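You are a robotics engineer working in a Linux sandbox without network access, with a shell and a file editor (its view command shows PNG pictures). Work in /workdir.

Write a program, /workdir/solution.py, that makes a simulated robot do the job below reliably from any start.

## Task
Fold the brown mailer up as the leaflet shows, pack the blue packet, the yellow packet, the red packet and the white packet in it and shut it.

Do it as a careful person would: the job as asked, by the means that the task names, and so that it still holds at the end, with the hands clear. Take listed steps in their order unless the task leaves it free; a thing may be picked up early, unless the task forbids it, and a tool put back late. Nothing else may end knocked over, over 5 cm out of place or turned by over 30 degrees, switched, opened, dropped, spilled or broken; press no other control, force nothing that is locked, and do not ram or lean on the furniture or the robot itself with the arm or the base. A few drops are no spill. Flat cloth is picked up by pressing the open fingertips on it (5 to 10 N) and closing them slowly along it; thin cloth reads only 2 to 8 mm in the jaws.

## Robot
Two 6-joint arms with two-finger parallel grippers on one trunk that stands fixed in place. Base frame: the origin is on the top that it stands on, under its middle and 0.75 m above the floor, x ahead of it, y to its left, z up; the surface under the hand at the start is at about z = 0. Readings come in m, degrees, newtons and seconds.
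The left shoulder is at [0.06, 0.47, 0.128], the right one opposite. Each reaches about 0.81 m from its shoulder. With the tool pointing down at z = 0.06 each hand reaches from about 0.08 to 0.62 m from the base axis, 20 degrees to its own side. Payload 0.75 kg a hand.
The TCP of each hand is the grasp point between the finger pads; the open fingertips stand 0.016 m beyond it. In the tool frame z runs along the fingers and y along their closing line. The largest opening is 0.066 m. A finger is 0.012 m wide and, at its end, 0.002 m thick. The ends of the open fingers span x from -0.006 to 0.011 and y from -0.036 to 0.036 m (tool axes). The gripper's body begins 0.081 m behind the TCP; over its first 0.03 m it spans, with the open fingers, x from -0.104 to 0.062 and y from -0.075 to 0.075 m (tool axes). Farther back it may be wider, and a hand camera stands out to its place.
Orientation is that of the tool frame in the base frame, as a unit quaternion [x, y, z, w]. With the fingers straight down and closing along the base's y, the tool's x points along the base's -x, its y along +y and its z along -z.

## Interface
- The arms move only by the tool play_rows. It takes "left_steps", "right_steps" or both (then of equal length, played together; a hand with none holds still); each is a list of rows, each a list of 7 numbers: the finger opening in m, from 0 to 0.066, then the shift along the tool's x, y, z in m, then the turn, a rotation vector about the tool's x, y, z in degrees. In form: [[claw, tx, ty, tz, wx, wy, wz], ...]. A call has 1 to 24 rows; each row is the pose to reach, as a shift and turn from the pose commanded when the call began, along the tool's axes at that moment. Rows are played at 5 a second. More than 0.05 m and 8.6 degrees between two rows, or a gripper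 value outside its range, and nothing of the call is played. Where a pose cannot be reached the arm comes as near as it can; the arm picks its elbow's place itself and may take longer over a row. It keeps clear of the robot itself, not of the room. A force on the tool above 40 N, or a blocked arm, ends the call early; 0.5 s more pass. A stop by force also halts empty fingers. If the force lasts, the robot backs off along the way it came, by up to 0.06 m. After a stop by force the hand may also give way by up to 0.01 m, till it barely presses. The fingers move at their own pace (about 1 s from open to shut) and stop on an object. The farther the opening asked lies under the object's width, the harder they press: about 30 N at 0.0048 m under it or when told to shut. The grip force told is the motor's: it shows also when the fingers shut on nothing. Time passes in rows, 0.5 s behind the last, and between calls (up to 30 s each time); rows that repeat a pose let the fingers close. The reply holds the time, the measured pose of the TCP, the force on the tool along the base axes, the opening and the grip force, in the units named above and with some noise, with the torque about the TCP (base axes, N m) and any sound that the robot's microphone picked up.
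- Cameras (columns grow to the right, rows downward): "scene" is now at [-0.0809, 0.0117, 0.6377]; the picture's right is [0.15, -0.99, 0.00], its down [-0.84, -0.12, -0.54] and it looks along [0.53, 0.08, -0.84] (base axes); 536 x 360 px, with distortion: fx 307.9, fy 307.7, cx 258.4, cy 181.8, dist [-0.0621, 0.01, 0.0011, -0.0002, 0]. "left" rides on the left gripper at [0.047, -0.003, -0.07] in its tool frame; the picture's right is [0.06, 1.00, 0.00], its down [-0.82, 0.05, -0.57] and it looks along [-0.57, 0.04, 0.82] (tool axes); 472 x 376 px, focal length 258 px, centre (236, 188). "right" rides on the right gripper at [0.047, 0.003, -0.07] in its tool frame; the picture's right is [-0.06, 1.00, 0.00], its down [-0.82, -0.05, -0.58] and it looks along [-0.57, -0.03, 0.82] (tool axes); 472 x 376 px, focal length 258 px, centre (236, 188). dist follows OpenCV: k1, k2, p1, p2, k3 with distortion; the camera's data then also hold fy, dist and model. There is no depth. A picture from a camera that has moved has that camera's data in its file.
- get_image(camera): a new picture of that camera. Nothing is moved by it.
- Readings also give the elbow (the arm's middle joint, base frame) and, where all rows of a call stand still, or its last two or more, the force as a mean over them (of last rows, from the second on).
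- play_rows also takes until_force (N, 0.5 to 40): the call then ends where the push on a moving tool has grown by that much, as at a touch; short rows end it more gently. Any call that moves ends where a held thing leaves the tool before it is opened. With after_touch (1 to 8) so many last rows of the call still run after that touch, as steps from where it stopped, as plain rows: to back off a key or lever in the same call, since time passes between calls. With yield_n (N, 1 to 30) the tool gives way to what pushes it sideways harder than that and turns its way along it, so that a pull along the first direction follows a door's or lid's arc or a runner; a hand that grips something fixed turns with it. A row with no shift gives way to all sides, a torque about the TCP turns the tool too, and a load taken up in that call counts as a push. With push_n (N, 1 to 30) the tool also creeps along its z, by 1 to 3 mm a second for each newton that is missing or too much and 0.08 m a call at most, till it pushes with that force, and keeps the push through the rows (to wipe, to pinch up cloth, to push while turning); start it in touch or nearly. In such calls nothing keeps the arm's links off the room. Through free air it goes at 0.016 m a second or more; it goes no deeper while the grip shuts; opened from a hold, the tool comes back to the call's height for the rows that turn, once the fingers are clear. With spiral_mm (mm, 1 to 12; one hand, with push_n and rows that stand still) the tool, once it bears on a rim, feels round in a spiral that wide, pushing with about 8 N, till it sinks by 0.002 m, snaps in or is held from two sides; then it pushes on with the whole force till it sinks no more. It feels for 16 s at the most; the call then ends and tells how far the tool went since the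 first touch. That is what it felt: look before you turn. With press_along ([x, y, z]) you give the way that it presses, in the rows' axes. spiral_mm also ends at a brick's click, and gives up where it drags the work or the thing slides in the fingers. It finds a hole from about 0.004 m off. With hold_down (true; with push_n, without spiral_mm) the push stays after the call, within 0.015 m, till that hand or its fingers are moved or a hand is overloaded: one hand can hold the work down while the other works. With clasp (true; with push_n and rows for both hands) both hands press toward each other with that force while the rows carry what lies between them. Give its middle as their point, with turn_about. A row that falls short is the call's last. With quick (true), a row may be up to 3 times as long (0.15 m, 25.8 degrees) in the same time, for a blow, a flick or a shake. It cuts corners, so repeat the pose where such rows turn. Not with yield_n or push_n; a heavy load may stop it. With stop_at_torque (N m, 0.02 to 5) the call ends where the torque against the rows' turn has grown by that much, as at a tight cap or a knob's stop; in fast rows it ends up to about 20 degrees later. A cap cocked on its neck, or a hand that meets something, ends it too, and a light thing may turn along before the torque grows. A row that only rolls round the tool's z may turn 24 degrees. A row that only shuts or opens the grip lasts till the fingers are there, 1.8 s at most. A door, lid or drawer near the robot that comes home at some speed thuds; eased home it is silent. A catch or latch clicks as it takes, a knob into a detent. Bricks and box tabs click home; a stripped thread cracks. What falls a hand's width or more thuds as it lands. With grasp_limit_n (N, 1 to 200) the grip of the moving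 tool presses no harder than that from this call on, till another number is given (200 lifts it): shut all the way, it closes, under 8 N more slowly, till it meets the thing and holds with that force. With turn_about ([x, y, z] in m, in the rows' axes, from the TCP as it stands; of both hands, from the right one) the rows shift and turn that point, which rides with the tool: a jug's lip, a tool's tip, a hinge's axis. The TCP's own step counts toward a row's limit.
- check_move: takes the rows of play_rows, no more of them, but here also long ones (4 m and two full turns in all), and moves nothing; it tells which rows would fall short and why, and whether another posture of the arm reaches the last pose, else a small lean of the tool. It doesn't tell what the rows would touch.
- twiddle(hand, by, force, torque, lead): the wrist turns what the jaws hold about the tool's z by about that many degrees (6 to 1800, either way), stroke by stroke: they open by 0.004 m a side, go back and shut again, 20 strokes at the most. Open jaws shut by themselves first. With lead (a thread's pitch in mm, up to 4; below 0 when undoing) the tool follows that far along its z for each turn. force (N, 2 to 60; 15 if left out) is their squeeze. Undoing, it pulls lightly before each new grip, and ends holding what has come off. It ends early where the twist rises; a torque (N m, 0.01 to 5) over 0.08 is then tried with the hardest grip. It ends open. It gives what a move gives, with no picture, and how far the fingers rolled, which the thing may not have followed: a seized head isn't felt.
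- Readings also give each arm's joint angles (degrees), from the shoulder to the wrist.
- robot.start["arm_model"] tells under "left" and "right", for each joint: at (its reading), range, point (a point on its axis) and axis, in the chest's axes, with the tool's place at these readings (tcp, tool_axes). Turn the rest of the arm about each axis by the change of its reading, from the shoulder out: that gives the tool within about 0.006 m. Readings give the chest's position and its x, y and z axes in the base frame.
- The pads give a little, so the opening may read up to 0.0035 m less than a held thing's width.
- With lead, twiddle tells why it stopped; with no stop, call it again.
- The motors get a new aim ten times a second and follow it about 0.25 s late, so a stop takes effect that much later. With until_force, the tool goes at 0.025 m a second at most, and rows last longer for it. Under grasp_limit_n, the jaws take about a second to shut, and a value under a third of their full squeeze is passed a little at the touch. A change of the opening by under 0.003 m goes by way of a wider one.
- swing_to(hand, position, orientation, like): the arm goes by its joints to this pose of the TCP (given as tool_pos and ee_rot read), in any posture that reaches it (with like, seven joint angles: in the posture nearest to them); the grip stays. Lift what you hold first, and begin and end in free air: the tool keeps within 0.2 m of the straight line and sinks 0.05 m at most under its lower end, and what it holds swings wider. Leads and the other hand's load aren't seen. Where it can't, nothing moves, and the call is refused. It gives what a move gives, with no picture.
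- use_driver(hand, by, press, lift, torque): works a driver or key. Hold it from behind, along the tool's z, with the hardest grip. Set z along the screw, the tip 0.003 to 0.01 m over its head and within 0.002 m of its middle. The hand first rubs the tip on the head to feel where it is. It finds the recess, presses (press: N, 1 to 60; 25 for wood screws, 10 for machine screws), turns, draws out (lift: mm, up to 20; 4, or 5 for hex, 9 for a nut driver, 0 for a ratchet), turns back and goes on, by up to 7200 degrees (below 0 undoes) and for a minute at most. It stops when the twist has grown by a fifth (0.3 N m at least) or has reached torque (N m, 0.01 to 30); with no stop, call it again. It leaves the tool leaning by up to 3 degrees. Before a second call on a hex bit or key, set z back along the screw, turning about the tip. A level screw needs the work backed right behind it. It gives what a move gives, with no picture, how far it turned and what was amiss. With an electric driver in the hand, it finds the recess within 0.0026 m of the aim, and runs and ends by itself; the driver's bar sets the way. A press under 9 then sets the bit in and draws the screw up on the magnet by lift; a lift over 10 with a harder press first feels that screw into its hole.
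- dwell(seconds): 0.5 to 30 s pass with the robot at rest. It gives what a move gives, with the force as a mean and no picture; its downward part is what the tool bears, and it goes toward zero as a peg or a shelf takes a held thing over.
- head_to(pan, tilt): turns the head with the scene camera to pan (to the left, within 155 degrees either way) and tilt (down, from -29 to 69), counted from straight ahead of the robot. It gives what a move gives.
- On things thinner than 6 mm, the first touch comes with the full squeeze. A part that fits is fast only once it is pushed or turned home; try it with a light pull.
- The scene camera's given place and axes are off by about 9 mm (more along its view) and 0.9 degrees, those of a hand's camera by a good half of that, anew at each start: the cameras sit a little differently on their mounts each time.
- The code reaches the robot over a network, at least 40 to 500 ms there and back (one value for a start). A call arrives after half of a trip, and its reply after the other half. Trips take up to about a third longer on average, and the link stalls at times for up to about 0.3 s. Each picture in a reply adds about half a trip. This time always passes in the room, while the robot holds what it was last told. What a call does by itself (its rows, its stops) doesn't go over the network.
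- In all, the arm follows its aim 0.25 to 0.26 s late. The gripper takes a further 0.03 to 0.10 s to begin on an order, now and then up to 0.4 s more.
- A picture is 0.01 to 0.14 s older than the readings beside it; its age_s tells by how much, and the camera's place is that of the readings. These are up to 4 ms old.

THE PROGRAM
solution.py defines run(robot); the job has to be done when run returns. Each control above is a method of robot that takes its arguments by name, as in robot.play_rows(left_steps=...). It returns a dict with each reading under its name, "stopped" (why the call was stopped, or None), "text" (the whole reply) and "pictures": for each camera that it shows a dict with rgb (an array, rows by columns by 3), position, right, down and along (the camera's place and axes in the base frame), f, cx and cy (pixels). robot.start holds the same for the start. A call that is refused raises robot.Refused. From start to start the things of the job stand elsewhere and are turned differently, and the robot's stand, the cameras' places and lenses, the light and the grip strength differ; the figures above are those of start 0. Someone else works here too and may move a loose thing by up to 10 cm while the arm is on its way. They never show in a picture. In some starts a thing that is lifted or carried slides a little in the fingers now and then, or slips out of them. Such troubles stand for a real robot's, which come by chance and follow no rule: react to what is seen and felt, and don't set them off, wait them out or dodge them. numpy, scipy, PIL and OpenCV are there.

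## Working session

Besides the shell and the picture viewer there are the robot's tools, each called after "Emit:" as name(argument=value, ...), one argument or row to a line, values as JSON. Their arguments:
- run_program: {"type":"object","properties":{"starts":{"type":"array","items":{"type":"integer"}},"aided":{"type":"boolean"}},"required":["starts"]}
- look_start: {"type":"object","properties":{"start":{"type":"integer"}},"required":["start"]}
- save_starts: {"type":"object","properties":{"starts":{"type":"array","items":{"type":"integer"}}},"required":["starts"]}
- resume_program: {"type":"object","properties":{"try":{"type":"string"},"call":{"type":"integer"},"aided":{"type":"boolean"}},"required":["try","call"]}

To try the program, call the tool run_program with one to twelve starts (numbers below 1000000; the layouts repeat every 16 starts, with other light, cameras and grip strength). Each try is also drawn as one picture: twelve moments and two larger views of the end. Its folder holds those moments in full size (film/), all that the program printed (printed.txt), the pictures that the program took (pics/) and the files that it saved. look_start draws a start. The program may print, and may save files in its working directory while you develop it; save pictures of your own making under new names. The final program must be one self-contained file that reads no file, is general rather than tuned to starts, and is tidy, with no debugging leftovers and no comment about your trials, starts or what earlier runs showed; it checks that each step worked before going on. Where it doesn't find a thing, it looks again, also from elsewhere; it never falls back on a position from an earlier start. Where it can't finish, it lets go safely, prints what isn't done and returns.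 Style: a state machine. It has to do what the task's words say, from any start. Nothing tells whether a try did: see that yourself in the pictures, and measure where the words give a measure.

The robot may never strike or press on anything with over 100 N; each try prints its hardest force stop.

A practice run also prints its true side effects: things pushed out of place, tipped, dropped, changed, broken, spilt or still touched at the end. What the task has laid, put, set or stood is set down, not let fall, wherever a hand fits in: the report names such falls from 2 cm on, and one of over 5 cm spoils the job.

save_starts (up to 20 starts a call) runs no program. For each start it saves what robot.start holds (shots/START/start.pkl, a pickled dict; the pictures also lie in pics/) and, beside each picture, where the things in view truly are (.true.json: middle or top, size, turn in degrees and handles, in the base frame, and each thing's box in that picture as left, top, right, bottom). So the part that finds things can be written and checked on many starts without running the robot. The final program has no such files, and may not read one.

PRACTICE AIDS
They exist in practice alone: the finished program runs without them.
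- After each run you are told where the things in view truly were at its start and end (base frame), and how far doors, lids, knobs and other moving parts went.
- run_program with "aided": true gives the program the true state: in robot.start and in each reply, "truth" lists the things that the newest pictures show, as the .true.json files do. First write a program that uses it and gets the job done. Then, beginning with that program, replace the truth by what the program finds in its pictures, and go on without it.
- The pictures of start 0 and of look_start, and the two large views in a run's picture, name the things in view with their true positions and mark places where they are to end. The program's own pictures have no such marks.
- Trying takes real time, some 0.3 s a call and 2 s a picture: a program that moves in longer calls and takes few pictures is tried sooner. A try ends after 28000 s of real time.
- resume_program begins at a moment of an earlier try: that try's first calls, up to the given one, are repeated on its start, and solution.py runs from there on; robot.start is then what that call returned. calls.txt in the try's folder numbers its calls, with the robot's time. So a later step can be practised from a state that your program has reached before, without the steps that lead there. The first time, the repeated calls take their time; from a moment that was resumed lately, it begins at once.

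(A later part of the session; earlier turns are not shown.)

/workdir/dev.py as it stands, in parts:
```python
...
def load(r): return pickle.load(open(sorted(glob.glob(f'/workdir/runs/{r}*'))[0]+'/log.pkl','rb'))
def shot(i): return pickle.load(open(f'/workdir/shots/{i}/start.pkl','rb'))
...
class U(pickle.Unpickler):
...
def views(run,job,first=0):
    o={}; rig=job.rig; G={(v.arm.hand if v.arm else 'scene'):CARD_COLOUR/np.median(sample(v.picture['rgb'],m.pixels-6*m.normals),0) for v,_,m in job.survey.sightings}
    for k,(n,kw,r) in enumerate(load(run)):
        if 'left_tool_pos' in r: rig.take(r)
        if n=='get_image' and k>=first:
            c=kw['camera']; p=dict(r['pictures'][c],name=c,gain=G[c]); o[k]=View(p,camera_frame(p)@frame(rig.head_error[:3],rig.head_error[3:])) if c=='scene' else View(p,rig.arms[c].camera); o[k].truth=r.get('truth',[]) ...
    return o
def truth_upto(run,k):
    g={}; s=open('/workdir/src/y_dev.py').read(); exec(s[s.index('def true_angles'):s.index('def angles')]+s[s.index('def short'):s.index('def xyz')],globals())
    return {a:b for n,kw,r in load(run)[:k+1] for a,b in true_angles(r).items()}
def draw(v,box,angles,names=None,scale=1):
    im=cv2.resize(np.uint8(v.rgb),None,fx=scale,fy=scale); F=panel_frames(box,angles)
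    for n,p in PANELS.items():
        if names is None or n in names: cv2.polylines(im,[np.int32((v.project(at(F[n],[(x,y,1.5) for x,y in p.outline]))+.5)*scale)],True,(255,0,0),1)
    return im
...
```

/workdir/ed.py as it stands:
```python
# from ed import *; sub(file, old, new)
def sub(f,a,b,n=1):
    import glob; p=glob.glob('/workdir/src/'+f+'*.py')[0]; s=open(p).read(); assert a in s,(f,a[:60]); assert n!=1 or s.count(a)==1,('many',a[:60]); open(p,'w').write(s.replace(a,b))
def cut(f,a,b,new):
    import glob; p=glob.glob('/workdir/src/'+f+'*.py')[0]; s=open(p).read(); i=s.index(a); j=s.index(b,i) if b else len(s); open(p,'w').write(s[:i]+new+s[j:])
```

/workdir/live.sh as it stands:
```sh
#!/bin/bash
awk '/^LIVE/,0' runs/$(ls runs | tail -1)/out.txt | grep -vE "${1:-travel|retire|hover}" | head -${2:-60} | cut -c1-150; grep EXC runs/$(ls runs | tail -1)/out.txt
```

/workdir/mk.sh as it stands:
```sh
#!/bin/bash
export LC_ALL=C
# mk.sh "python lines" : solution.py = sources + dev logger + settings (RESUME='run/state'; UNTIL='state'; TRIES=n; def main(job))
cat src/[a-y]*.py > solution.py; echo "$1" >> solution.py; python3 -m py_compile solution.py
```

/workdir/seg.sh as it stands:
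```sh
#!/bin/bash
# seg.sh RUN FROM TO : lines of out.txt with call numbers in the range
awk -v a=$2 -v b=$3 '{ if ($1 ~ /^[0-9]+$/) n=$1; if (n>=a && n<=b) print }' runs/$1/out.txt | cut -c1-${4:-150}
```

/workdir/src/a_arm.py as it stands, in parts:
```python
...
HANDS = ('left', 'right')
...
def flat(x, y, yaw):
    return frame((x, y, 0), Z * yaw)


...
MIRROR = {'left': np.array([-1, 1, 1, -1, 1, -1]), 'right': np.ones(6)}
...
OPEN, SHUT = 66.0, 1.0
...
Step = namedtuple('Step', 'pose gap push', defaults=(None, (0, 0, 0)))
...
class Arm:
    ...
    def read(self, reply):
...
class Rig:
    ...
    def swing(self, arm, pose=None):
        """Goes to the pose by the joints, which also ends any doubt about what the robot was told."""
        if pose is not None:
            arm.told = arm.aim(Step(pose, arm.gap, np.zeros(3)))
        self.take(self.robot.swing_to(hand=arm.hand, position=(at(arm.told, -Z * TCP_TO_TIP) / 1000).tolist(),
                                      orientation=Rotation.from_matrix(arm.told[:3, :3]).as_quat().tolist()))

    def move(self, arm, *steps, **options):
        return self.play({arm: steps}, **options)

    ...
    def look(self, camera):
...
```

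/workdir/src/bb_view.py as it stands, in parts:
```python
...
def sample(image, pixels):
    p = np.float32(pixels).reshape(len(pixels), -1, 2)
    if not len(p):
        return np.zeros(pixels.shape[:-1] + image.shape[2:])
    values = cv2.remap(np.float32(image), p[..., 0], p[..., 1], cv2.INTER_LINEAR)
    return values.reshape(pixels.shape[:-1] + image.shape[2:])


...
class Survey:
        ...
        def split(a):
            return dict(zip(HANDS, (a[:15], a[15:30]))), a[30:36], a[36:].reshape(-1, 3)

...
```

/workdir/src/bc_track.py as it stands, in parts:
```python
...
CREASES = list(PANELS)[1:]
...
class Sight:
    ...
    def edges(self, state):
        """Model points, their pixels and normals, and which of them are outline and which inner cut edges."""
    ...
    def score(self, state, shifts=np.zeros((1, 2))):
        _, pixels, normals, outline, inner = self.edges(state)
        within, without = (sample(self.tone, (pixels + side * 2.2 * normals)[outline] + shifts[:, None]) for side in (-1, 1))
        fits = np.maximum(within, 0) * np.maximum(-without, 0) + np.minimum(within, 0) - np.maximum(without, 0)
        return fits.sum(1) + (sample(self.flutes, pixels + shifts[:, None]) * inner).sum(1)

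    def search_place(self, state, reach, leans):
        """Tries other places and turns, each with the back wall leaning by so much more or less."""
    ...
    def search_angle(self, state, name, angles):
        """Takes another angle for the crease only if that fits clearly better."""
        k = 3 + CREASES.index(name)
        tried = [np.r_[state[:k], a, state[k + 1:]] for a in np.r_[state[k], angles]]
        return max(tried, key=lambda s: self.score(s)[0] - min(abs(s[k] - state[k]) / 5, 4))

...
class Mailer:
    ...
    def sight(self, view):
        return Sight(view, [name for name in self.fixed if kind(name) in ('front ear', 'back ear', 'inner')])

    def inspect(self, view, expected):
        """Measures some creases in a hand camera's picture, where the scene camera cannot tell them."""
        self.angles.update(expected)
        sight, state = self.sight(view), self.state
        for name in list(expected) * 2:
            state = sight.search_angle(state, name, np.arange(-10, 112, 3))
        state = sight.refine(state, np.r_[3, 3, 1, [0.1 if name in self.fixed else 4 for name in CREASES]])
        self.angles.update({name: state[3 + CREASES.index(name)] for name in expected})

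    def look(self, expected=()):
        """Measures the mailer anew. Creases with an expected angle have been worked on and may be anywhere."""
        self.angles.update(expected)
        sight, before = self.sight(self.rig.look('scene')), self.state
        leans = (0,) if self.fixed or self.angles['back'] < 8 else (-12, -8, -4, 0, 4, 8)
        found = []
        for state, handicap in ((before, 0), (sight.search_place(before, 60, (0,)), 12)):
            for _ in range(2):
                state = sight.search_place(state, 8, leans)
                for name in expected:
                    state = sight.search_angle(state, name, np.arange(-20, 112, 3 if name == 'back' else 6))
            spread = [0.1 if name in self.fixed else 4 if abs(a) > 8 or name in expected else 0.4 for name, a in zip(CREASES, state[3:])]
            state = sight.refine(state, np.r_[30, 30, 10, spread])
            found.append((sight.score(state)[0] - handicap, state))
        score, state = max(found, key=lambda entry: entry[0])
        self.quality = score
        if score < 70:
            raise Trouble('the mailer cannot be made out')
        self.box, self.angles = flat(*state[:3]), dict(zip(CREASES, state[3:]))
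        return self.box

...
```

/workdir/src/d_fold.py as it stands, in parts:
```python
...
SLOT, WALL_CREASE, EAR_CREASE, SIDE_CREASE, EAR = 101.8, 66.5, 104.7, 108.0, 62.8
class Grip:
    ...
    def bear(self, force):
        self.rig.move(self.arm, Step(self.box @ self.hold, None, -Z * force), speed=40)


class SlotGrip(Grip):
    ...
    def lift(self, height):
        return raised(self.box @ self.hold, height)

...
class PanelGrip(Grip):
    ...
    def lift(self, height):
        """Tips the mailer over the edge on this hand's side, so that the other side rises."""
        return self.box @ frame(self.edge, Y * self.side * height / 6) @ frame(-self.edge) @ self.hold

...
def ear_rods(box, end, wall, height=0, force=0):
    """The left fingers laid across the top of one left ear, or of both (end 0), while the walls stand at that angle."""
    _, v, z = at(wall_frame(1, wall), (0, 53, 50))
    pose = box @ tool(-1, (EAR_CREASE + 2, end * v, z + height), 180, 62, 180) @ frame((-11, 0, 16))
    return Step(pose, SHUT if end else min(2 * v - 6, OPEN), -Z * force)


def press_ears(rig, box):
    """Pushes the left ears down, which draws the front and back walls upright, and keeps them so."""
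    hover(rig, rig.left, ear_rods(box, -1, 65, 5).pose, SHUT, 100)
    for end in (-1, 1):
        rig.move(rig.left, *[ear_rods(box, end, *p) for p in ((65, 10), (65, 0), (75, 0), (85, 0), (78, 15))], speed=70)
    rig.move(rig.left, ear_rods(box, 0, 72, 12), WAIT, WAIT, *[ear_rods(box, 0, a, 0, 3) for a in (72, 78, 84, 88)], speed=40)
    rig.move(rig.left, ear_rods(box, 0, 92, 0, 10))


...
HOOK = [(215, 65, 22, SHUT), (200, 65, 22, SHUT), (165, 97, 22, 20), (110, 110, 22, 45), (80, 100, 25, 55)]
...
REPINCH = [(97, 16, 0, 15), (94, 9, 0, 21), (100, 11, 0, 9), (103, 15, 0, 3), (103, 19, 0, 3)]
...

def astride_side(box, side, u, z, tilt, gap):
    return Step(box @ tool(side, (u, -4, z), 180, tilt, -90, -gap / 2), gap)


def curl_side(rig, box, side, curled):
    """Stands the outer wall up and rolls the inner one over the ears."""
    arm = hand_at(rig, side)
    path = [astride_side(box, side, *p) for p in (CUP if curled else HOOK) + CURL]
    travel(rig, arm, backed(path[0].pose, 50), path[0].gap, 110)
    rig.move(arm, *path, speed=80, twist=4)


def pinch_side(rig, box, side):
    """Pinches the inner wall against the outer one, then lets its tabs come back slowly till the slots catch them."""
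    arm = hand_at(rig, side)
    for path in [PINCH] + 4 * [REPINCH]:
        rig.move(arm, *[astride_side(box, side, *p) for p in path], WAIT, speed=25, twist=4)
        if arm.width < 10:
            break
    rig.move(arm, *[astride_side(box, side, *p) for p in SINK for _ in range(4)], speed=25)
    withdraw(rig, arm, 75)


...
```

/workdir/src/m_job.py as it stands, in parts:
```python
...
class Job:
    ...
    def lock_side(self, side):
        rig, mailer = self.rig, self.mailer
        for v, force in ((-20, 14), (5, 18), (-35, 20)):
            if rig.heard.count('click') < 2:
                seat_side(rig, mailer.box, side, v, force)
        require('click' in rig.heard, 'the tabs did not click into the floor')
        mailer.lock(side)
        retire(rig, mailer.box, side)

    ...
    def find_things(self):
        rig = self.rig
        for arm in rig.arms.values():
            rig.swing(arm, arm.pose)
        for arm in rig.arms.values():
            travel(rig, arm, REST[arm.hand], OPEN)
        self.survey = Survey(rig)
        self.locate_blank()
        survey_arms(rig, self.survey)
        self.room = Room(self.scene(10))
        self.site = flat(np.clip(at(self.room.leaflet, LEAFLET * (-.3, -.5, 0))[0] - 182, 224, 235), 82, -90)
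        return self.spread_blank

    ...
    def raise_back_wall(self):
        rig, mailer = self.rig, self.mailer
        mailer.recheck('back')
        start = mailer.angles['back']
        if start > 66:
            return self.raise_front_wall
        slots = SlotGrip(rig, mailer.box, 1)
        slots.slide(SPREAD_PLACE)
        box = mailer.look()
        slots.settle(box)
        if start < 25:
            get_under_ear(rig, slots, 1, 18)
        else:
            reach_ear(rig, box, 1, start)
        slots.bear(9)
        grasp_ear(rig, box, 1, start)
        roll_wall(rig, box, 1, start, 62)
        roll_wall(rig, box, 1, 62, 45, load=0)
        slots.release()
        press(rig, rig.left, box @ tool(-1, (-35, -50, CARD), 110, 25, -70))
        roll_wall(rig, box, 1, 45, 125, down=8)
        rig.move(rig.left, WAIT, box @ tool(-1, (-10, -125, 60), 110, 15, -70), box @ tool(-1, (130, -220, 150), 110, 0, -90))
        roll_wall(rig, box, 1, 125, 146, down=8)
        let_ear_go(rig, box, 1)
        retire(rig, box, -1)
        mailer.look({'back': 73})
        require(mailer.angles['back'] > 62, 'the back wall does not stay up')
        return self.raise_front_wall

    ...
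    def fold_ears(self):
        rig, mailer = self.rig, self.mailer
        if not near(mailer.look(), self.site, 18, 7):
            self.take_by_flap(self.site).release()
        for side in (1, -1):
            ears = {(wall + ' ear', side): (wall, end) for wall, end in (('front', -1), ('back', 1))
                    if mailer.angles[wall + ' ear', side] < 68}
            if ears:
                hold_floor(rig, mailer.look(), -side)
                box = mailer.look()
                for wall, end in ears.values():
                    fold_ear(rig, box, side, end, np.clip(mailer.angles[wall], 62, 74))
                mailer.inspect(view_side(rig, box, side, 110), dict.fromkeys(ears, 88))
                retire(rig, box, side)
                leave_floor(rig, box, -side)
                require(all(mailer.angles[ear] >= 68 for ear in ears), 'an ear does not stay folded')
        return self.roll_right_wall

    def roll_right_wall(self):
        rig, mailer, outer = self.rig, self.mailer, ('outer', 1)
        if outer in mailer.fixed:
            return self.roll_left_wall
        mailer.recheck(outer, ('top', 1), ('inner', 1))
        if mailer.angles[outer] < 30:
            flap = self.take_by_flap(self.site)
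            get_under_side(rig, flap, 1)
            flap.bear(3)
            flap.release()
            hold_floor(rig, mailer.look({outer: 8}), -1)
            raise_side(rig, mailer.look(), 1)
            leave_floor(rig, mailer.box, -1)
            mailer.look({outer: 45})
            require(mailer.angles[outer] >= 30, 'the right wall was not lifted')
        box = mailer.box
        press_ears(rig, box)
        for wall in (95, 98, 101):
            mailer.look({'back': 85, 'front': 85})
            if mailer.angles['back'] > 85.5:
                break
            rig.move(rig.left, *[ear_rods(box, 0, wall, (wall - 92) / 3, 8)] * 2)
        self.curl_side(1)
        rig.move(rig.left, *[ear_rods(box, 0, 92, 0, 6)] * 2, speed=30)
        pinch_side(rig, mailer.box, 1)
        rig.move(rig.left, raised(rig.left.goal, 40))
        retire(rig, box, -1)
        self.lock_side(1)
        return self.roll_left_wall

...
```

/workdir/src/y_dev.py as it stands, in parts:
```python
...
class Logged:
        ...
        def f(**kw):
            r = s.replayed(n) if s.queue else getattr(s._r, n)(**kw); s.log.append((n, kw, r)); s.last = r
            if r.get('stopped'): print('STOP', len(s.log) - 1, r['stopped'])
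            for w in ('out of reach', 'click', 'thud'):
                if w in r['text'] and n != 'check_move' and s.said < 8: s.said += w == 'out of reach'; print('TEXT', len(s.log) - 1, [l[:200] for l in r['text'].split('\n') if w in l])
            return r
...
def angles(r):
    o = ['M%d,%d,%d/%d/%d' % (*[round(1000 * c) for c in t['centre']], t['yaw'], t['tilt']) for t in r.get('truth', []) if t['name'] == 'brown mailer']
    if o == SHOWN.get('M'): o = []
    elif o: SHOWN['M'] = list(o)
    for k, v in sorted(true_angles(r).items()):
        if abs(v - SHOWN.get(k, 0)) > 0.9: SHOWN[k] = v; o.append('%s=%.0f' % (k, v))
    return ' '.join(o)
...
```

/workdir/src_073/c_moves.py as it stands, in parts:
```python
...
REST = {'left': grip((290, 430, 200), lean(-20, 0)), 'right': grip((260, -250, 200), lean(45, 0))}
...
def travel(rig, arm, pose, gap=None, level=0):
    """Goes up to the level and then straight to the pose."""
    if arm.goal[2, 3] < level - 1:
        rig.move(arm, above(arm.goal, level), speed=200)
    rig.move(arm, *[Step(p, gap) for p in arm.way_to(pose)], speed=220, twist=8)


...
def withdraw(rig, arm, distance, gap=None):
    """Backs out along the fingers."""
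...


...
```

```bash
cd /workdir && ./live.sh "" 14; ./mk.sh "TRIES=1; RESUME='075_start7/roll_right_wall'; UPTO=342; UNTIL='roll_left_wall'"
```

```text
LIVE
363  .curl_side r e1,2,4 F-2,-7,3 w51.0 M248,83,2/-89/0 fw=91 lfe=81 riw=49 row=90 rwt=69
364  .roll_right_wall l e-0,-1,2 F3,-1,3 w21.6 M248,83,2/-90/0 bw=83 fw=86 lfe=80
365  .pinch_side r e-0,-1,-1 F2,6,-8 w9.0 M248,83,6/-89/2 lbe=89 lfe=81 low=2 riw=111
367  .pinch_side r e1,-1,-3 F2,6,3 w29.1 M249,83,2/-89/0 lbe=87 lfe=78 low=1 riw=100
368  .withdraw<pinch_side r e0,-1,0 F-0,2,-6 w29.1 M249,75,17/-89/8 fw=84 lbe=85 lfe=76 low=8 riw=73
369  .roll_right_wall l e-0,-1,0 F0,1,-7 w23.0 M249,76,18/-89/7 lfe=75 low=6 lwt=1
374  .seat_side r e1,-2,-5 F-1,-3,14 w8.4 M235,85,2/-90/0 rfe=90
375  .seat_side r e1,-1,1 F1,2,-7 w8.7 M236,76,32/-89/8 low=0 riw=122
378  .seat_side r e0,-2,-6 F2,3,18 w8.4 M258,85,2/-89/0 riw=118
379  .seat_side r e1,-1,0 F1,2,-8 w9.0 M260,77,32/-89/8 low=0 riw=119
382  .seat_side r e-0,-3,-7 F-0,-2,17 w8.4 M219,84,2/-90/0 riw=117
383  .seat_side r e-0,-1,-1 F0,2,-7 w8.7 M220,81,39/-90/5 riw=119
roll right wall: the tabs did not click into the floor
```

Emit:
resume_program(
  try="075_start7",
  call=342,
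  aided=true,
)

```text
start 7: the program ran to its end; ended at 932 s after 16 calls; force stops 0; side effects: none; picture: runs/078_start7/film.png
truly, at the start (base frame, m): brown mailer middle [0.171, 0.279, 0.002], turned -70.0 degrees; blue packet middle [0.4, 0.167, 0.008], turned -12.0 degrees; brown mailer inside top [0.175, 0.28, 0.003], turned -70.0 degrees; yellow packet middle [0.346, -0.116, 0.008], turned 27.0 degrees; red packet middle [0.531, 0.369, 0.008], turned -47.0 degrees; white packet middle [0.111, -0.073, 0.008], turned 41.0 degrees; leaflet middle [0.494, -0.56, 0.133], turned -90.0 degrees; large grey hook middle [0.301, -0.376, 0.005], turned -10.0 degrees; brown mailer lid middle [0.355, 0.344, 0.002], turned to -0.0 degrees (shut 90.0, open 0.0); brown mailer back wall middle [0.264, 0.312, 0.002], turned to -0.0 degrees (shut 90.0, open 0.0); white neck cover middle [0.275, -0.26, 0.007], turned -78.0 degrees; brown mailer left lid wing middle [0.316, 0.458, 0.002], turned to 0.0 degrees (shut 90.0, open 0.0); brown mailer left back ear middle [0.217, 0.438, 0.002], turned to 0.0 degrees (shut 90.0, open 0.0); brown mailer tuck flap middle [0.442, 0.375, 0.002], turned to -0.0 degrees (shut 90.0, open 0.0); black grip pad middle [0.195, -0.305, 0.004], turned -105.0 degrees; white hanger frame middle [0.157, -0.56, 0.01], turned -90.0 degrees
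truly, at the end (base frame, m): brown mailer middle [0.257, 0.086, 0.002], turned -89.0 degrees; blue packet middle [0.493, 0.49, 0.008], turned 2.0 degrees; brown mailer inside top [0.261, 0.086, 0.003], turned -89.0 degrees; yellow packet middle [0.364, 0.528, 0.008], turned 46.0 degrees; red packet middle [0.531, 0.369, 0.008], turned -47.0 degrees; white packet middle [0.402, 0.455, 0.008], turned 32.0 degrees; white neck cover middle [0.275, -0.26, 0.007], turned -78.0 degrees; wide steel spring middle [0.2, -0.235, 0.01], turned -70.0 degrees; black grip pad middle [0.195, -0.305, 0.004], turned -105.0 degrees; brown mailer left lid wing middle [0.333, 0.208, 0.131], turned to 0.5 degrees (shut 90.0, open 0.0); brown mailer right lid wing middle [0.337, -0.033, 0.131], turned to 0.1 degrees (shut 90.0, open 0.0); large grey hook middle [0.301, -0.376, 0.005], turned -10.0 degrees; brown mailer left inner wall middle [0.255, 0.296, 0.002], turned to 0.1 degrees (shut 90.0, open 0.0); brown mailer right wall top middle [0.259, -0.019, 0.065], turned to 86.5 degrees (shut 90.0, open 0.0); white hanger lever middle [0.094, -0.216, 0.004], turned -85.0 degrees; brown mailer left wall top middle [0.255, 0.261, 0.002], turned to 0.2 degrees (shut 90.0, open 0.0)
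truly, parts that move: brown mailer lid turns from 90 (shut) to 0 (open) degrees: -0 at the start, -0.7 to 0.7 on the way, -0.4 at the end; brown mailer back wall turns from 90 (shut) to 0 (open) degrees: -0 at the start, -0.6 to 140.1 on the way, 85.2 at the end; brown mailer left lid wing turns from 90 (shut) to 0 (open) degrees: 0 at the start, 0 to 0.7 on the way, 0.5 at the end; brown mailer left back ear turns from 90 (shut) to 0 (open) degrees: 0 at the start, -1.2 to 169.7 on the way, 83.4 at the end; brown mailer tuck flap turns from 90 (shut) to 0 (open) degrees: -0 at the start, -2.1 to 0.7 on the way, -1 at the end; brown mailer left outer wall turns from 90 (shut) to 0 (open) degrees: 0 at the start, 0 to 2.8 on the way, 0.7 at the end; brown mailer right lid wing turns from 90 (shut) to 0 (open) degrees: 0 at the start, 0 to 0.1 on the way, 0.1 at the end; brown mailer right back ear turns from 90 (shut) to 0 (open) degrees: 0 at the start, -31 to 166.4 on the way, 89.5 at the end
```

```bash
cd /workdir && ./live.sh "" 16
```

```text
LIVE
342  .curl_side r e3,1,3 F-4,-10,2 w51.0 bw=87 rbe=89 rfe=90 riw=17 row=89 rwt=98
343  .roll_right_wall l e1,3,0 F3,-0,0 w22.0 M257,87,2/-90/0 bw=86 fw=86 lbe=84 lfe=73 row=90
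344  .pinch_side r e-0,1,2 F3,11,-4 w16.5 M257,85,7/-90/3 lbe=85 lfe=74 low=3 riw=94 row=89 rwt=77
345  .pinch_side r e2,-2,-1 F1,0,-8 w9.0 M257,87,5/-89/2 low=2 riw=110 rwt=70
347  .pinch_side r e2,-1,-2 F0,1,4 w29.0 M257,87,2/-89/0 lbe=84 lfe=71 riw=100 rwt=80
348  .withdraw<pinch_side r e2,0,2 F1,2,-5 w29.0 bw=85 fw=87
349  .roll_right_wall l e-0,1,0 F1,1,-8 w23.2 low=1
TEXT 354 ['heard: click, click']
354  .seat_side r e1,1,1 F3,5,22 w5.3 fw=86 riw=94 row=90 rwt=85
355  .seat_side r e1,0,2 F2,3,-6 w5.3 M257,86,2/-89/0 riw=93 rwt=86
357 STATE roll_left_wall call 357 M257,86,2/-89/0 rwt=86
END M257,86,2/-89/0 rwt=86 b -399,243,91 y -440,114,135 r -278,278,42 w -366,151,121
```

```bash
cd /workdir && python3 - <<'E'
from ed import *
cut('d_',"HOOK = ","SINK = ",'''HOOK = [(215, 65, 22, SHUT), (200, 65, 22, SHUT), (165, 97, 22, 20), (110, 110, 22, 45), (80, 100, 25, 55), (62, 74, 25, 58)]
CUP = [(150, 85, 25, OPEN), (110, 78, 25, OPEN), (80, 76, 25, OPEN), (62, 74, 25, 58)]  # for a side that is partly rolled already
CURL = [(66, 45, 10, 51), (76, 24, 0, 42), (84, 11, 0, 32)]
PINCH = [(94, 9, 0, 21), (100, 11, 0, 9), (103, 15, 0, 3), (103, 19, 0, 3)]
''')
cut('d_',"SINK = ","def astride_side","SINK = [(EAR_CREASE - gap / 2, z, 0, gap) for z, gap in ((14, 3), (11, 7), (10, 11), (9, 15), (9, 19), (9, 23), (9, 29))]\n\n\n")
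sub('d_',"(CUP if curled else HOOK) + CURL]","(CUP if curled else HOOK)]")
sub('d_',"    for path in [PINCH] + 4 * [REPINCH]:\n        rig.move(arm, *[astride_side(box, side, *p) for p in path]","    rig.move(arm, *[astride_side(box, side, *p) for p in CURL], speed=40, twist=4)\n    for _ in range(5):\n        rig.move(arm, *[astride_side(box, side, *p) for p in PINCH]")
sub('d_',"for _ in range(4)], speed=25)\n    withdraw(rig, arm, 75)","for _ in range(3)], speed=25)\n    withdraw(rig, arm, 80, 50)")
E
./mk.sh "TRIES=1; RESUME='075_start8/roll_right_wall'; UPTO=362; UNTIL='pack'"
```

```text
(no output)
```

Emit:
resume_program(
  try="075_start8",
  call=362,
  aided=true,
)

```text
start 8: the program ran to its end; ended at 1105 s after 47 calls; force stops 0; side effects: none; picture: runs/079_start8/film.png
truly, at the start (base frame, m): brown mailer middle [0.185, 0.199, 0.002], turned 97.0 degrees; blue packet middle [0.505, 0.399, 0.008], turned -85.0 degrees; brown mailer inside top [0.181, 0.198, 0.003], turned 97.0 degrees; yellow packet middle [0.167, -0.12, 0.008], turned 136.0 degrees; red packet middle [0.362, 0.032, 0.008], turned 59.0 degrees; white packet middle [0.31, -0.111, 0.008], turned 47.0 degrees; leaflet middle [0.494, -0.56, 0.133], turned -90.0 degrees; large grey hook middle [0.301, -0.376, 0.005], turned -10.0 degrees; white neck cover middle [0.275, -0.26, 0.007], turned -78.0 degrees; brown mailer front wall middle [0.282, 0.211, 0.002], turned to 0.0 degrees (shut 90.0, open 0.0); brown mailer right front ear middle [0.264, 0.345, 0.002], turned to -0.0 degrees (shut 90.0, open 0.0); black grip pad middle [0.195, -0.305, 0.004], turned -105.0 degrees; white hanger frame middle [0.157, -0.56, 0.01], turned -90.0 degrees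; small grey hook middle [0.28, -0.708, 0.006], turned 10.0 degrees; brown mailer right outer wall middle [0.168, 0.338, 0.002], turned to 0.0 degrees (shut 90.0, open 0.0); brown mailer right wall top middle [0.163, 0.372, 0.002], turned to 0.0 degrees (shut 90.0, open 0.0)
truly, at the end (base frame, m): brown mailer middle [0.237, 0.077, 0.002], turned -90.0 degrees; blue packet middle [0.505, 0.399, 0.008], turned -85.0 degrees; brown mailer inside top [0.241, 0.077, 0.003], turned -90.0 degrees; yellow packet middle [0.369, 0.563, 0.008], turned 52.0 degrees; red packet middle [0.44, 0.469, 0.008], turned 0.0 degrees; white packet middle [0.345, 0.451, 0.008], turned 32.0 degrees; white neck cover middle [0.275, -0.26, 0.007], turned -78.0 degrees; wide steel spring middle [0.2, -0.235, 0.01], turned -70.0 degrees; brown mailer right lid wing middle [0.316, -0.044, 0.13], turned to 0.3 degrees (shut 90.0, open 0.0); black grip pad middle [0.195, -0.305, 0.004], turned -105.0 degrees; large grey hook middle [0.301, -0.376, 0.005], turned -10.0 degrees; brown mailer left lid wing middle [0.317, 0.198, 0.13], turned to 0.6 degrees (shut 90.0, open 0.0); brown mailer right wall top middle [0.237, -0.028, 0.065], turned to 78.8 degrees (shut 90.0, open 0.0); white hanger lever middle [0.094, -0.216, 0.004], turned -85.0 degrees; blue hanger jaw middle [0.074, -0.293, 0.012], turned -96.0 degrees; brown mailer right outer wall middle [0.237, -0.031, 0.033], turned to 89.6 degrees (shut 90.0, open 0.0)
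truly, parts that move: brown mailer front wall turns from 90 (shut) to 0 (open) degrees: 0 at the start, 0 to 144.8 on the way, 84.4 at the end; brown mailer right front ear turns from 90 (shut) to 0 (open) degrees: -0 at the start, -35.6 to 171.7 on the way, 89.5 at the end; brown mailer right outer wall turns from 90 (shut) to 0 (open) degrees: 0 at the start, 0 to 90.4 on the way, 89.6 at the end; brown mailer right wall top turns from 90 (shut) to 0 (open) degrees: 0 at the start, 0 to 90 on the way, 78.8 at the end; brown mailer right inner wall turns from 90 (shut) to 0 (open) degrees: 0 at the start, 0 to 110.2 on the way, 100.7 at the end; brown mailer right back ear turns from 90 (shut) to 0 (open) degrees: 0 at the start, -30.4 to 169.3 on the way, 89.5 at the end; brown mailer left front ear turns from 90 (shut) to 0 (open) degrees: -0 at the start, -20.9 to 171.7 on the way, 89.5 at the end; brown mailer left outer wall turns from 90 (shut) to 0 (open) degrees: 0 at the start, 0 to 90.7 on the way, 89.6 at the end
```

```bash
cd /workdir && ./live.sh "travel|retire|hover|LOOK|get_under|raise_side|bear" 30
```

```text
LIVE
363  .curl_side r e2,-1,1 F-5,-11,3 w57.4 M248,83,2/-89/0 bw=88 rfe=90 riw=14 row=90 rwt=68
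364  .roll_right_wall l e-1,0,1 F-1,1,-1 w21.8 bw=84 fw=88 lbe=87 lfe=78 riw=12 rwt=70
365  .pinch_side r e-1,2,2 F1,3,6 w32.5 riw=70 rwt=90
366  .pinch_side r e0,-0,0 F2,4,-10 w8.7 M248,85,4/-89/1 bw=85 lbe=88 lfe=80 low=2 riw=110 rwt=70
367  .pinch_side r e0,-2,-3 F-2,-3,3 w29.4 M248,84,2/-89/0 fw=88 lbe=87 lfe=78 riw=105 rwt=74
368  .withdraw<pinch_side r e1,-0,-1 F1,2,-8 w50.4 
369  .roll_right_wall l e0,-0,1 F-0,0,-8 w23.5 M248,85,2/-89/0 bw=84 lfe=77
374  .seat_side r e0,0,2 F0,-1,22 w4.5 fw=84 riw=101 rwt=78
TEXT 375 ['heard: click, click']
375  .seat_side r e1,-1,1 F0,2,-5 w4.5 M248,83,2/-89/0 riw=100 rwt=80
377 STATE roll_left_wall call 377 M248,83,2/-89/0 row=90 rwt=80
380  .__init__<hold_side r e0,-1,-0 F-0,3,6 w8.7 M248,84,2/-89/0 riw=101
382  .carry<bring r e-0,-2,0 F0,2,4 w8.4 M234,77,2/-90/0 lbe=86
395  .curl_side l e1,0,-0 F0,2,6 w57.7 lbe=94 lfe=94 liw=12 low=91 lwt=68
396  .pinch_side l e0,-2,3 F1,-3,6 w32.8 lbe=90 lfe=90 liw=72 low=89 lwt=89
397  .pinch_side l e-0,1,-1 F-0,-0,-10 w8.7 M237,77,3/-90/1 liw=110 lwt=70
398  .pinch_side l e1,1,-2 F2,-2,4 w29.1 M237,77,2/-90/0 liw=105 lwt=74
399  .withdraw<pinch_side l e2,0,-0 F1,-1,-7 w50.1 
TEXT 402 ['heard: click, click']
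402  .seat_side l e0,-1,1 F2,-2,23 w4.5 liw=99 low=90 lwt=80
403  .seat_side l e1,-0,2 F1,-3,-6 w4.5 
406  .withdraw<release r e-0,-1,-2 F1,2,-6 w39.5 
408 STATE pack call 408 M237,77,2/-90/0 fw=84 lwt=80 rfe=90
END M237,77,2/-90/0 fw=84 lwt=80 rfe=90 b -321,268,4 y -486,132,142 r -392,203,90 w -374,108,122
```

```bash
cd /workdir && python3 - <<'E'
from ed import *
cut('m_',"        for wall in (95, 98, 101):","        self.curl_side(1)",'''        for wall in (92, 98, 102):
            rig.move(rig.left, *[ear_rods(box, 0, wall, (wall - 92) / 3, 9)] * 2)
            mailer.look({'back': 85, 'front': 85})
            if mailer.angles['back'] > 84.5:
                break
''')
sub('m_',"ear_rods(box, 0, 92, 0, 6)","ear_rods(box, 0, wall - 6, 0, 6)")
sub('d_',"    rig.move(rig.left, ear_rods(box, 0, 92, 0, 10))\n","")
sub('m_',"((-20, 14), (5, 18), (-35, 20))","((-15, 19), (5, 21), (-35, 21))")
E
./seg.sh 075_start6 0 999 200 | grep -B7 -A1 "^raise back" | cut -c1-170; ./seg.sh 075_start8 0 999 | grep -B12 "^fold ears" | grep -v "travel\|retire"; grep -h INSPECT runs/075*/out.txt | cut -d' ' -f3- | tr '\n' ' '; python3 - <<'E'
exec(open('dev.py').read()); import os
for s in sorted(map(int,os.listdir('shots'))):
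    r=shot(s); print(s,*[np.round(np.array(r[h+'_tool_pos'])*1000) for h in HANDS],np.round(r['right_joint angles']) if s==10 else '',end=';')
E
```

```text
177 LOOK raise_back_wall q172 122,193,-69 err -1.2,3.4,-0.4
178  .travel<hover r e-1,1,-1 F-6,-11,2 w65.0 M124,189,2/-69/0
179  .hover<get_under_ear r e-1,2,0 F1,1,3 w65.0 
180  .get_under_ear l e-0,1,-0 F1,-0,-10 w41.3 r e-1,1,-1 F1,1,4 w65.0 M125,190,14/-70/3 bw=-2 rlw=-1
181  .get_under_ear r e-2,-2,-1 F-7,-14,1 w65.3 M124,190,14/-69/3 tf=1
STOP 182 stopped in row 3 (left hand): the force on the tool passed its limit at 48 N (the readings are from after the stop); the commanded pose is now the measured one
184  .bear l e0,-0,0 F1,2,-0 w41.3 M123,195,2/-69/0 bw=0 rbe=12 rlw=-0
raise back wall: stopped in row 3 (left hand): the force on the tool passed its limit at 48 N (the readings are from after the stop); the commanded pose is now the measur
185  .withdraw<let_go r e1,-0,1 F8,14,-2 w65.0 rbe=-0
--
200 LOOK raise_back_wall q175 123,196,-69 err -1.4,4.3,0.1
201  .travel<hover r e-1,-1,-2 F-6,-12,1 w65.0 M125,192,2/-70/0
202  .hover<get_under_ear r e1,2,-1 F2,3,4 w65.0 
203  .get_under_ear l e1,0,-3 F0,-1,-11 w41.0 r e1,0,-3 F0,0,4 w65.0 M125,192,16/-70/0 bw=-3 rlw=-3
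204  .get_under_ear r e3,-1,-1 F-7,-15,1 w65.3 M124,191,12/-69/2 bw=-1 rbe=2 rlw=-1
STOP 205 stopped in row 3 (left hand): the force on the tool passed its limit at 47 N (the readings are from after the stop); the commanded pose is now the measured one
207  .bear l e0,-0,0 F0,2,-0 w41.3 M124,195,2/-69/0 bw=0 rbe=14 rlw=-0
raise back wall: stopped in row 3 (left hand): the force on the tool passed its limit at 47 N (the readings are from after the stop); the commanded pose is now the measur
208  .withdraw<let_go r e-0,1,2 F8,13,-3 w65.0 rbe=0
275  .fold_ear r e2,-0,-2 F-4,-11,1 w0.0 fw=71 rfe=172
276  .fold_ear r e-1,-0,2 F2,5,-6 w0.0 rfe=89
278  .fold_ear r e-2,0,-1 F-4,-14,1 w0.0 bw=61 rbe=166
279  .fold_ear r e0,1,1 F-0,1,-8 w0.0 rbe=85
281 INSPECT rfe=89(89) rbe=2(85)
283  .withdraw<leave_floor l e0,-1,-0 F1,-2,-7 w0.0 
fold ears: an ear does not stay folded
rfe=86(86) rbe=84(84) lfe=87(87) lbe=85(87) l=87(91) tf=88(89) rfe=86(87) rbe=84(86) lfe=89(89) lbe=84(88) rfe=88(89) rbe=86(85) lfe=88(88) lbe=86(88) rfe=87(88) rbe=83(85) lfe=86(87) lbe=84(87) rfe=89(89) rbe=2(85) rbe=83(90) lfe=88(88) lbe=85(87) 0 [291. 370. 274.] [ 396. -469.  203.] ;1 [363. 397. 248.] [ 396. -470.  204.] ;2 [297. 446. 247.] [ 395. -470.  203.] ;3 [310. 329. 288.] [ 396. -469.  203.] ;4 [374. 429. 297.] [ 395. -470.  203.] ;5 [356. 428. 262.] [289.  -6. 204.] ;6 [350. 387. 313.] [ 396. -470.  203.] ;7 [315. 350. 298.] [ 396. -470.  203.] ;8 [314. 277. 305.] [ 395. -470.  204.] ;9 [352. 372. 258.] [ 396. -470.  203.] ;10 [322. 476. 292.] [288.  14. 204.] [ 65.  50.   0.  15.   0. 116.  65.];11 [329. 459. 333.] [ 396. -470.  204.] ;12 [377. 392. 240.] [289.   1. 204.] ;13 [381. 434. 228.] [ 396. -470.  203.] ;14 [343. 395. 250.] [289.   7. 207.] ;15 [337. 475. 297.] [ 396. -470.  203.] ;16 [344.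 471. 261.] [ 396. -469.  204.] ;32 [360. 397. 264.] [ 396. -469.  204.] ;48 [317. 482. 229.] [ 396. -469.  203.] ;64 [287. 387. 262.] [ 396. -469.  203.] ;80 [349. 438. 240.] [ 396. -469.  204.] ;96 [287. 304. 324.] [ 396. -469.  204.] ;112 [371. 390. 235.] [ 396. -469.  203.] ;
```

```bash
cd /workdir && for r in runs/07[35]*; do grep -m1 " .bear l" $r/out.txt | cut -d' ' -f5-7 | tr '\n' ';'; done; echo; ./seg.sh 075_start6 168 176; ./seg.sh 075_start6 214 232 | grep "bear\|feel"; cat > t2.py <<'E'
exec(open('dev.py').read())
run='075_start8'; j,first=U(open('runs/%s/fold_ears2.st'%run,'rb')).load(); V=views(run,j,281); m=j.mailer; v=V[281]
m.angles['back ear',1]=85; s=m.sight(v); k=3+CREASES.index(('back ear',1)); st=m.state
print([int(s.score(np.r_[st[:k],a,st[k+1:]])[0]) for a in range(-10,112,6)])
cv2.imwrite('v.png',np.hstack([draw(v,m.box,m.angles),np.uint8(np.stack([v.card,v.mat,v.pale],-1)*255)])[...,::-1])
E
python3 t2.py
```

```text
e0,5,-0 F-6,14,33 w41.1;e-1,3,-0 F-6,13,29 w41.2;e-1,5,-1 F-9,15,34 w41.2;e-2,4,-1 F-2,10,21 w41.1;e-1,5,-1 F-8,13,33 w41.2;e0,-0,0 F1,2,-0 w41.3;e-2,5,-0 F-5,15,32 w41.5;e1,4,-0 F-6,14,34 w41.2;
168  .travel<hover l e-3,-2,-1 F-2,8,2 w64.0 
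169  .hover<__init__ l e-3,-2,1 F-0,-2,6 w64.0 
170  .feel_down l e-3,-1,-0 F-0,-2,7 w64.0 
171  .feel_down l e-2,-2,-0 F0,-3,7 w64.0 
172  .feel_down l e-2,-2,2 F-3,1,15 w64.0 
173  .__init__<raise_back_wall l e-1,-1,2 F-3,7,14 w38.7 M124,192,2/-70/0
174  .__init__<raise_back_wall l e-2,-1,2 F-3,9,15 w38.7 M123,192,2/-70/0
175  .__init__<raise_back_wall l e-3,-0,0 F-4,4,11 w41.3 M123,193,2/-70/0
176  .slide l e-1,0,-2 F-3,7,4 w41.3 M123,190,2/-69/0
219  .feel_down l e-0,1,0 F-1,0,8 w61.1 
220  .feel_down l e-0,0,-0 F-0,1,11 w61.1 M122,196,2/-70/0
221  .feel_down l e-1,-0,2 F-1,5,15 w60.8 
229  .bear l e-0,6,-0 F-7,14,32 w41.3 M124,197,2/-69/0 rbe=12
[-14, -5, -3, -4, -6, -7, -7, -20, -15, -13, -15, -14, -18, -17, -17, -11, -8, -13, -14, -13, -14]
```

View /workdir/v.png

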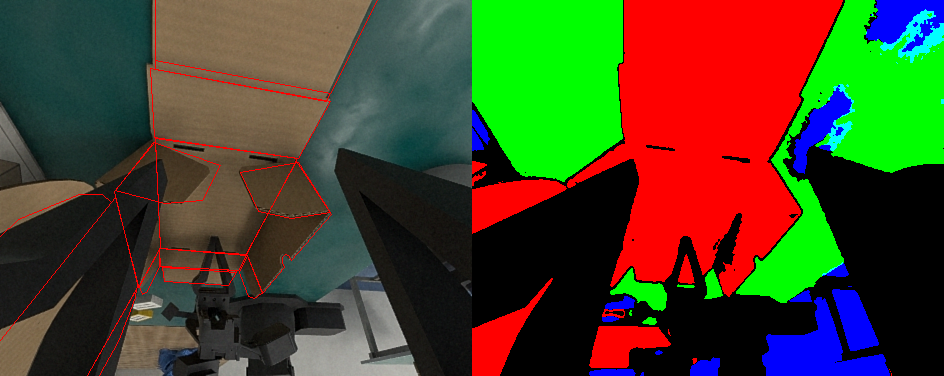

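```bash
cd /workdir && cat >> t2.py <<'E'
ims=[]
for a in (2,85):
    x=np.r_[st[:k],a,st[k+1:]]; _,px,n,o,inn=s.edges(x); im=np.uint8(v.rgb.clip(0,255)).copy()
    w,wo=(sample(s.tone,px+d*2.2*n) for d in (-1,1)); f=np.maximum(w,0)*np.maximum(-wo,0)+np.minimum(w,0)-np.maximum(wo,0); fl=sample(s.flutes,px)
    for p,q in [*zip(px[o],f[o]),*zip(px[inn],fl[inn])]: cv2.circle(im,tuple(np.int32(p)),2,(0,255,0) if q>.3 else (255,0,0) if q<-.3 else (255,255,0),-1)
    ims.append(im)
cv2.imwrite('v.png',np.hstack(ims)[...,::-1]); print(m.angles['back'])
E
python3 t2.py
```

```text
[-14, -5, -3, -4, -6, -7, -7, -20, -15, -13, -15, -14, -18, -17, -17, -11, -8, -13, -14, -13, -14]
72.72255623665697
```

View /workdir/v.png

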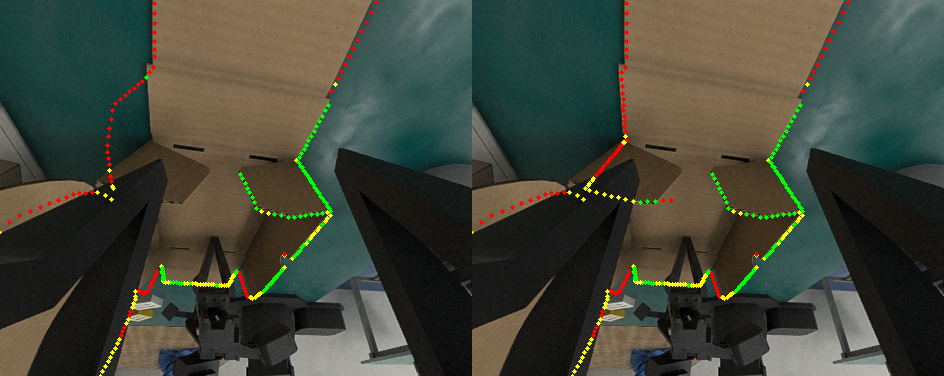

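```bash
cd /workdir && python3 - <<'E'
from ed import *
sub('bc',"""        for name in list(expected) * 2:
            state = sight.search_angle(state, name, np.arange(-10, 112, 3))
""","""        for _ in range(2):
            state = sight.search_place(state, 8, (0,))
            for name in expected:
                state = sight.search_angle(state, name, np.arange(-10, 112, 3))
""")
sub('m_',"dict.fromkeys(ears, 88))","{'back': 62, **dict.fromkeys(ears, 88)})")
sub('m_',"slots.bear(9)","slots.bear(3)")
sub('d_',"self.rig.move(self.arm, Step(self.box @ self.hold, None, -Z * force), speed=40)","self.rig.move(self.arm, *map(self.lift, (7, 4, 2, 1)), Step(self.lift(0), None, -Z * force), speed=40)")
sub('a_',"""orientation=Rotation.from_matrix(arm.told[:3, :3]).as_quat().tolist()))""","""orientation=Rotation.from_matrix(arm.told[:3, :3]).as_quat().tolist(),
                                      like=np.insert(arm.goal_q * MIRROR[arm.hand], 2, 0).tolist()))""")
sub('m_',"""            rig.swing(arm, arm.pose)
        for arm in rig.arms.values():
            travel(rig, arm, REST[arm.hand], OPEN)
""","""            rig.swing(arm, REST[arm.hand])
""")
E
cat > t3.py <<'E'
exec(open('dev.py').read()); import sys
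for s in sys.argv[1:]:
    run='075_start'+s; j,first=U(open('runs/%s/fold_ears.st'%run,'rb')).load(); V=views(run,j,first); m=j.mailer; L=open('runs/%s/out.txt'%run).read().split('\n')
    for i,l in enumerate(L):
        if 'INSPECT' in l and 'fe=' in l:
            k=int(l.split()[0]); lk=[x for x in L[:i] if ' LOOK ' in x][-1].split(); m.box=flat(*map(float,lk[4].split(','))); j.rig.look=lambda c:V[int(lk[0])]; m.look()
            side=1 if 'rfe' in l else -1; ears=[('front ear',side),('back ear',side)]; o=[]
            for e in (0,88):
                m.inspect(V[k],{'back':62,**dict.fromkeys(ears,e)}); o+=[round(m.angles[n]) for n in ['back']+ears]
            print(s,o,truth_upto(run,k)['bw'],l[12:])
E
python3 t3.py 0 6 7 >a.txt & python3 t3.py 8 11 >b.txt; wait; cat a.txt b.txt
```

```text
0 [59, 86, 85, 59, 86, 85] 58.5 rfe=86(86) rbe=84(84)
0 [62, 85, 84, 62, 85, 85] 60.9 lfe=87(87) lbe=85(87)
6 [62, 87, 83, 62, 87, 83] 61.9 rfe=88(89) rbe=86(85)
6 [65, 87, 86, 65, 87, 86] 63.3 lfe=88(88) lbe=86(88)
7 [62, 85, 83, 61, 87, 86] 61.4 rfe=87(88) rbe=83(85)
7 [62, 84, 86, 62, 86, 86] 61.2 lfe=86(87) lbe=84(87)
8 [61, 88, 86, 61, 89, 87] 61.2 rfe=89(89) rbe=2(85)
8 [63, 88, 86, 63, 88, 86] 62.1 lfe=88(88) lbe=85(87)
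11 [64, 87, 87, 64, 87, 87] 63.9 rfe=86(87) rbe=84(86)
11 [64, 88, 86, 65, 88, 86] 63.4 lfe=89(89) lbe=84(88)
```

```bash
cd /workdir && ./mk.sh "TRIES=3"; rm -rf src_080; cp -r src src_080
```

```text
(no output)
```

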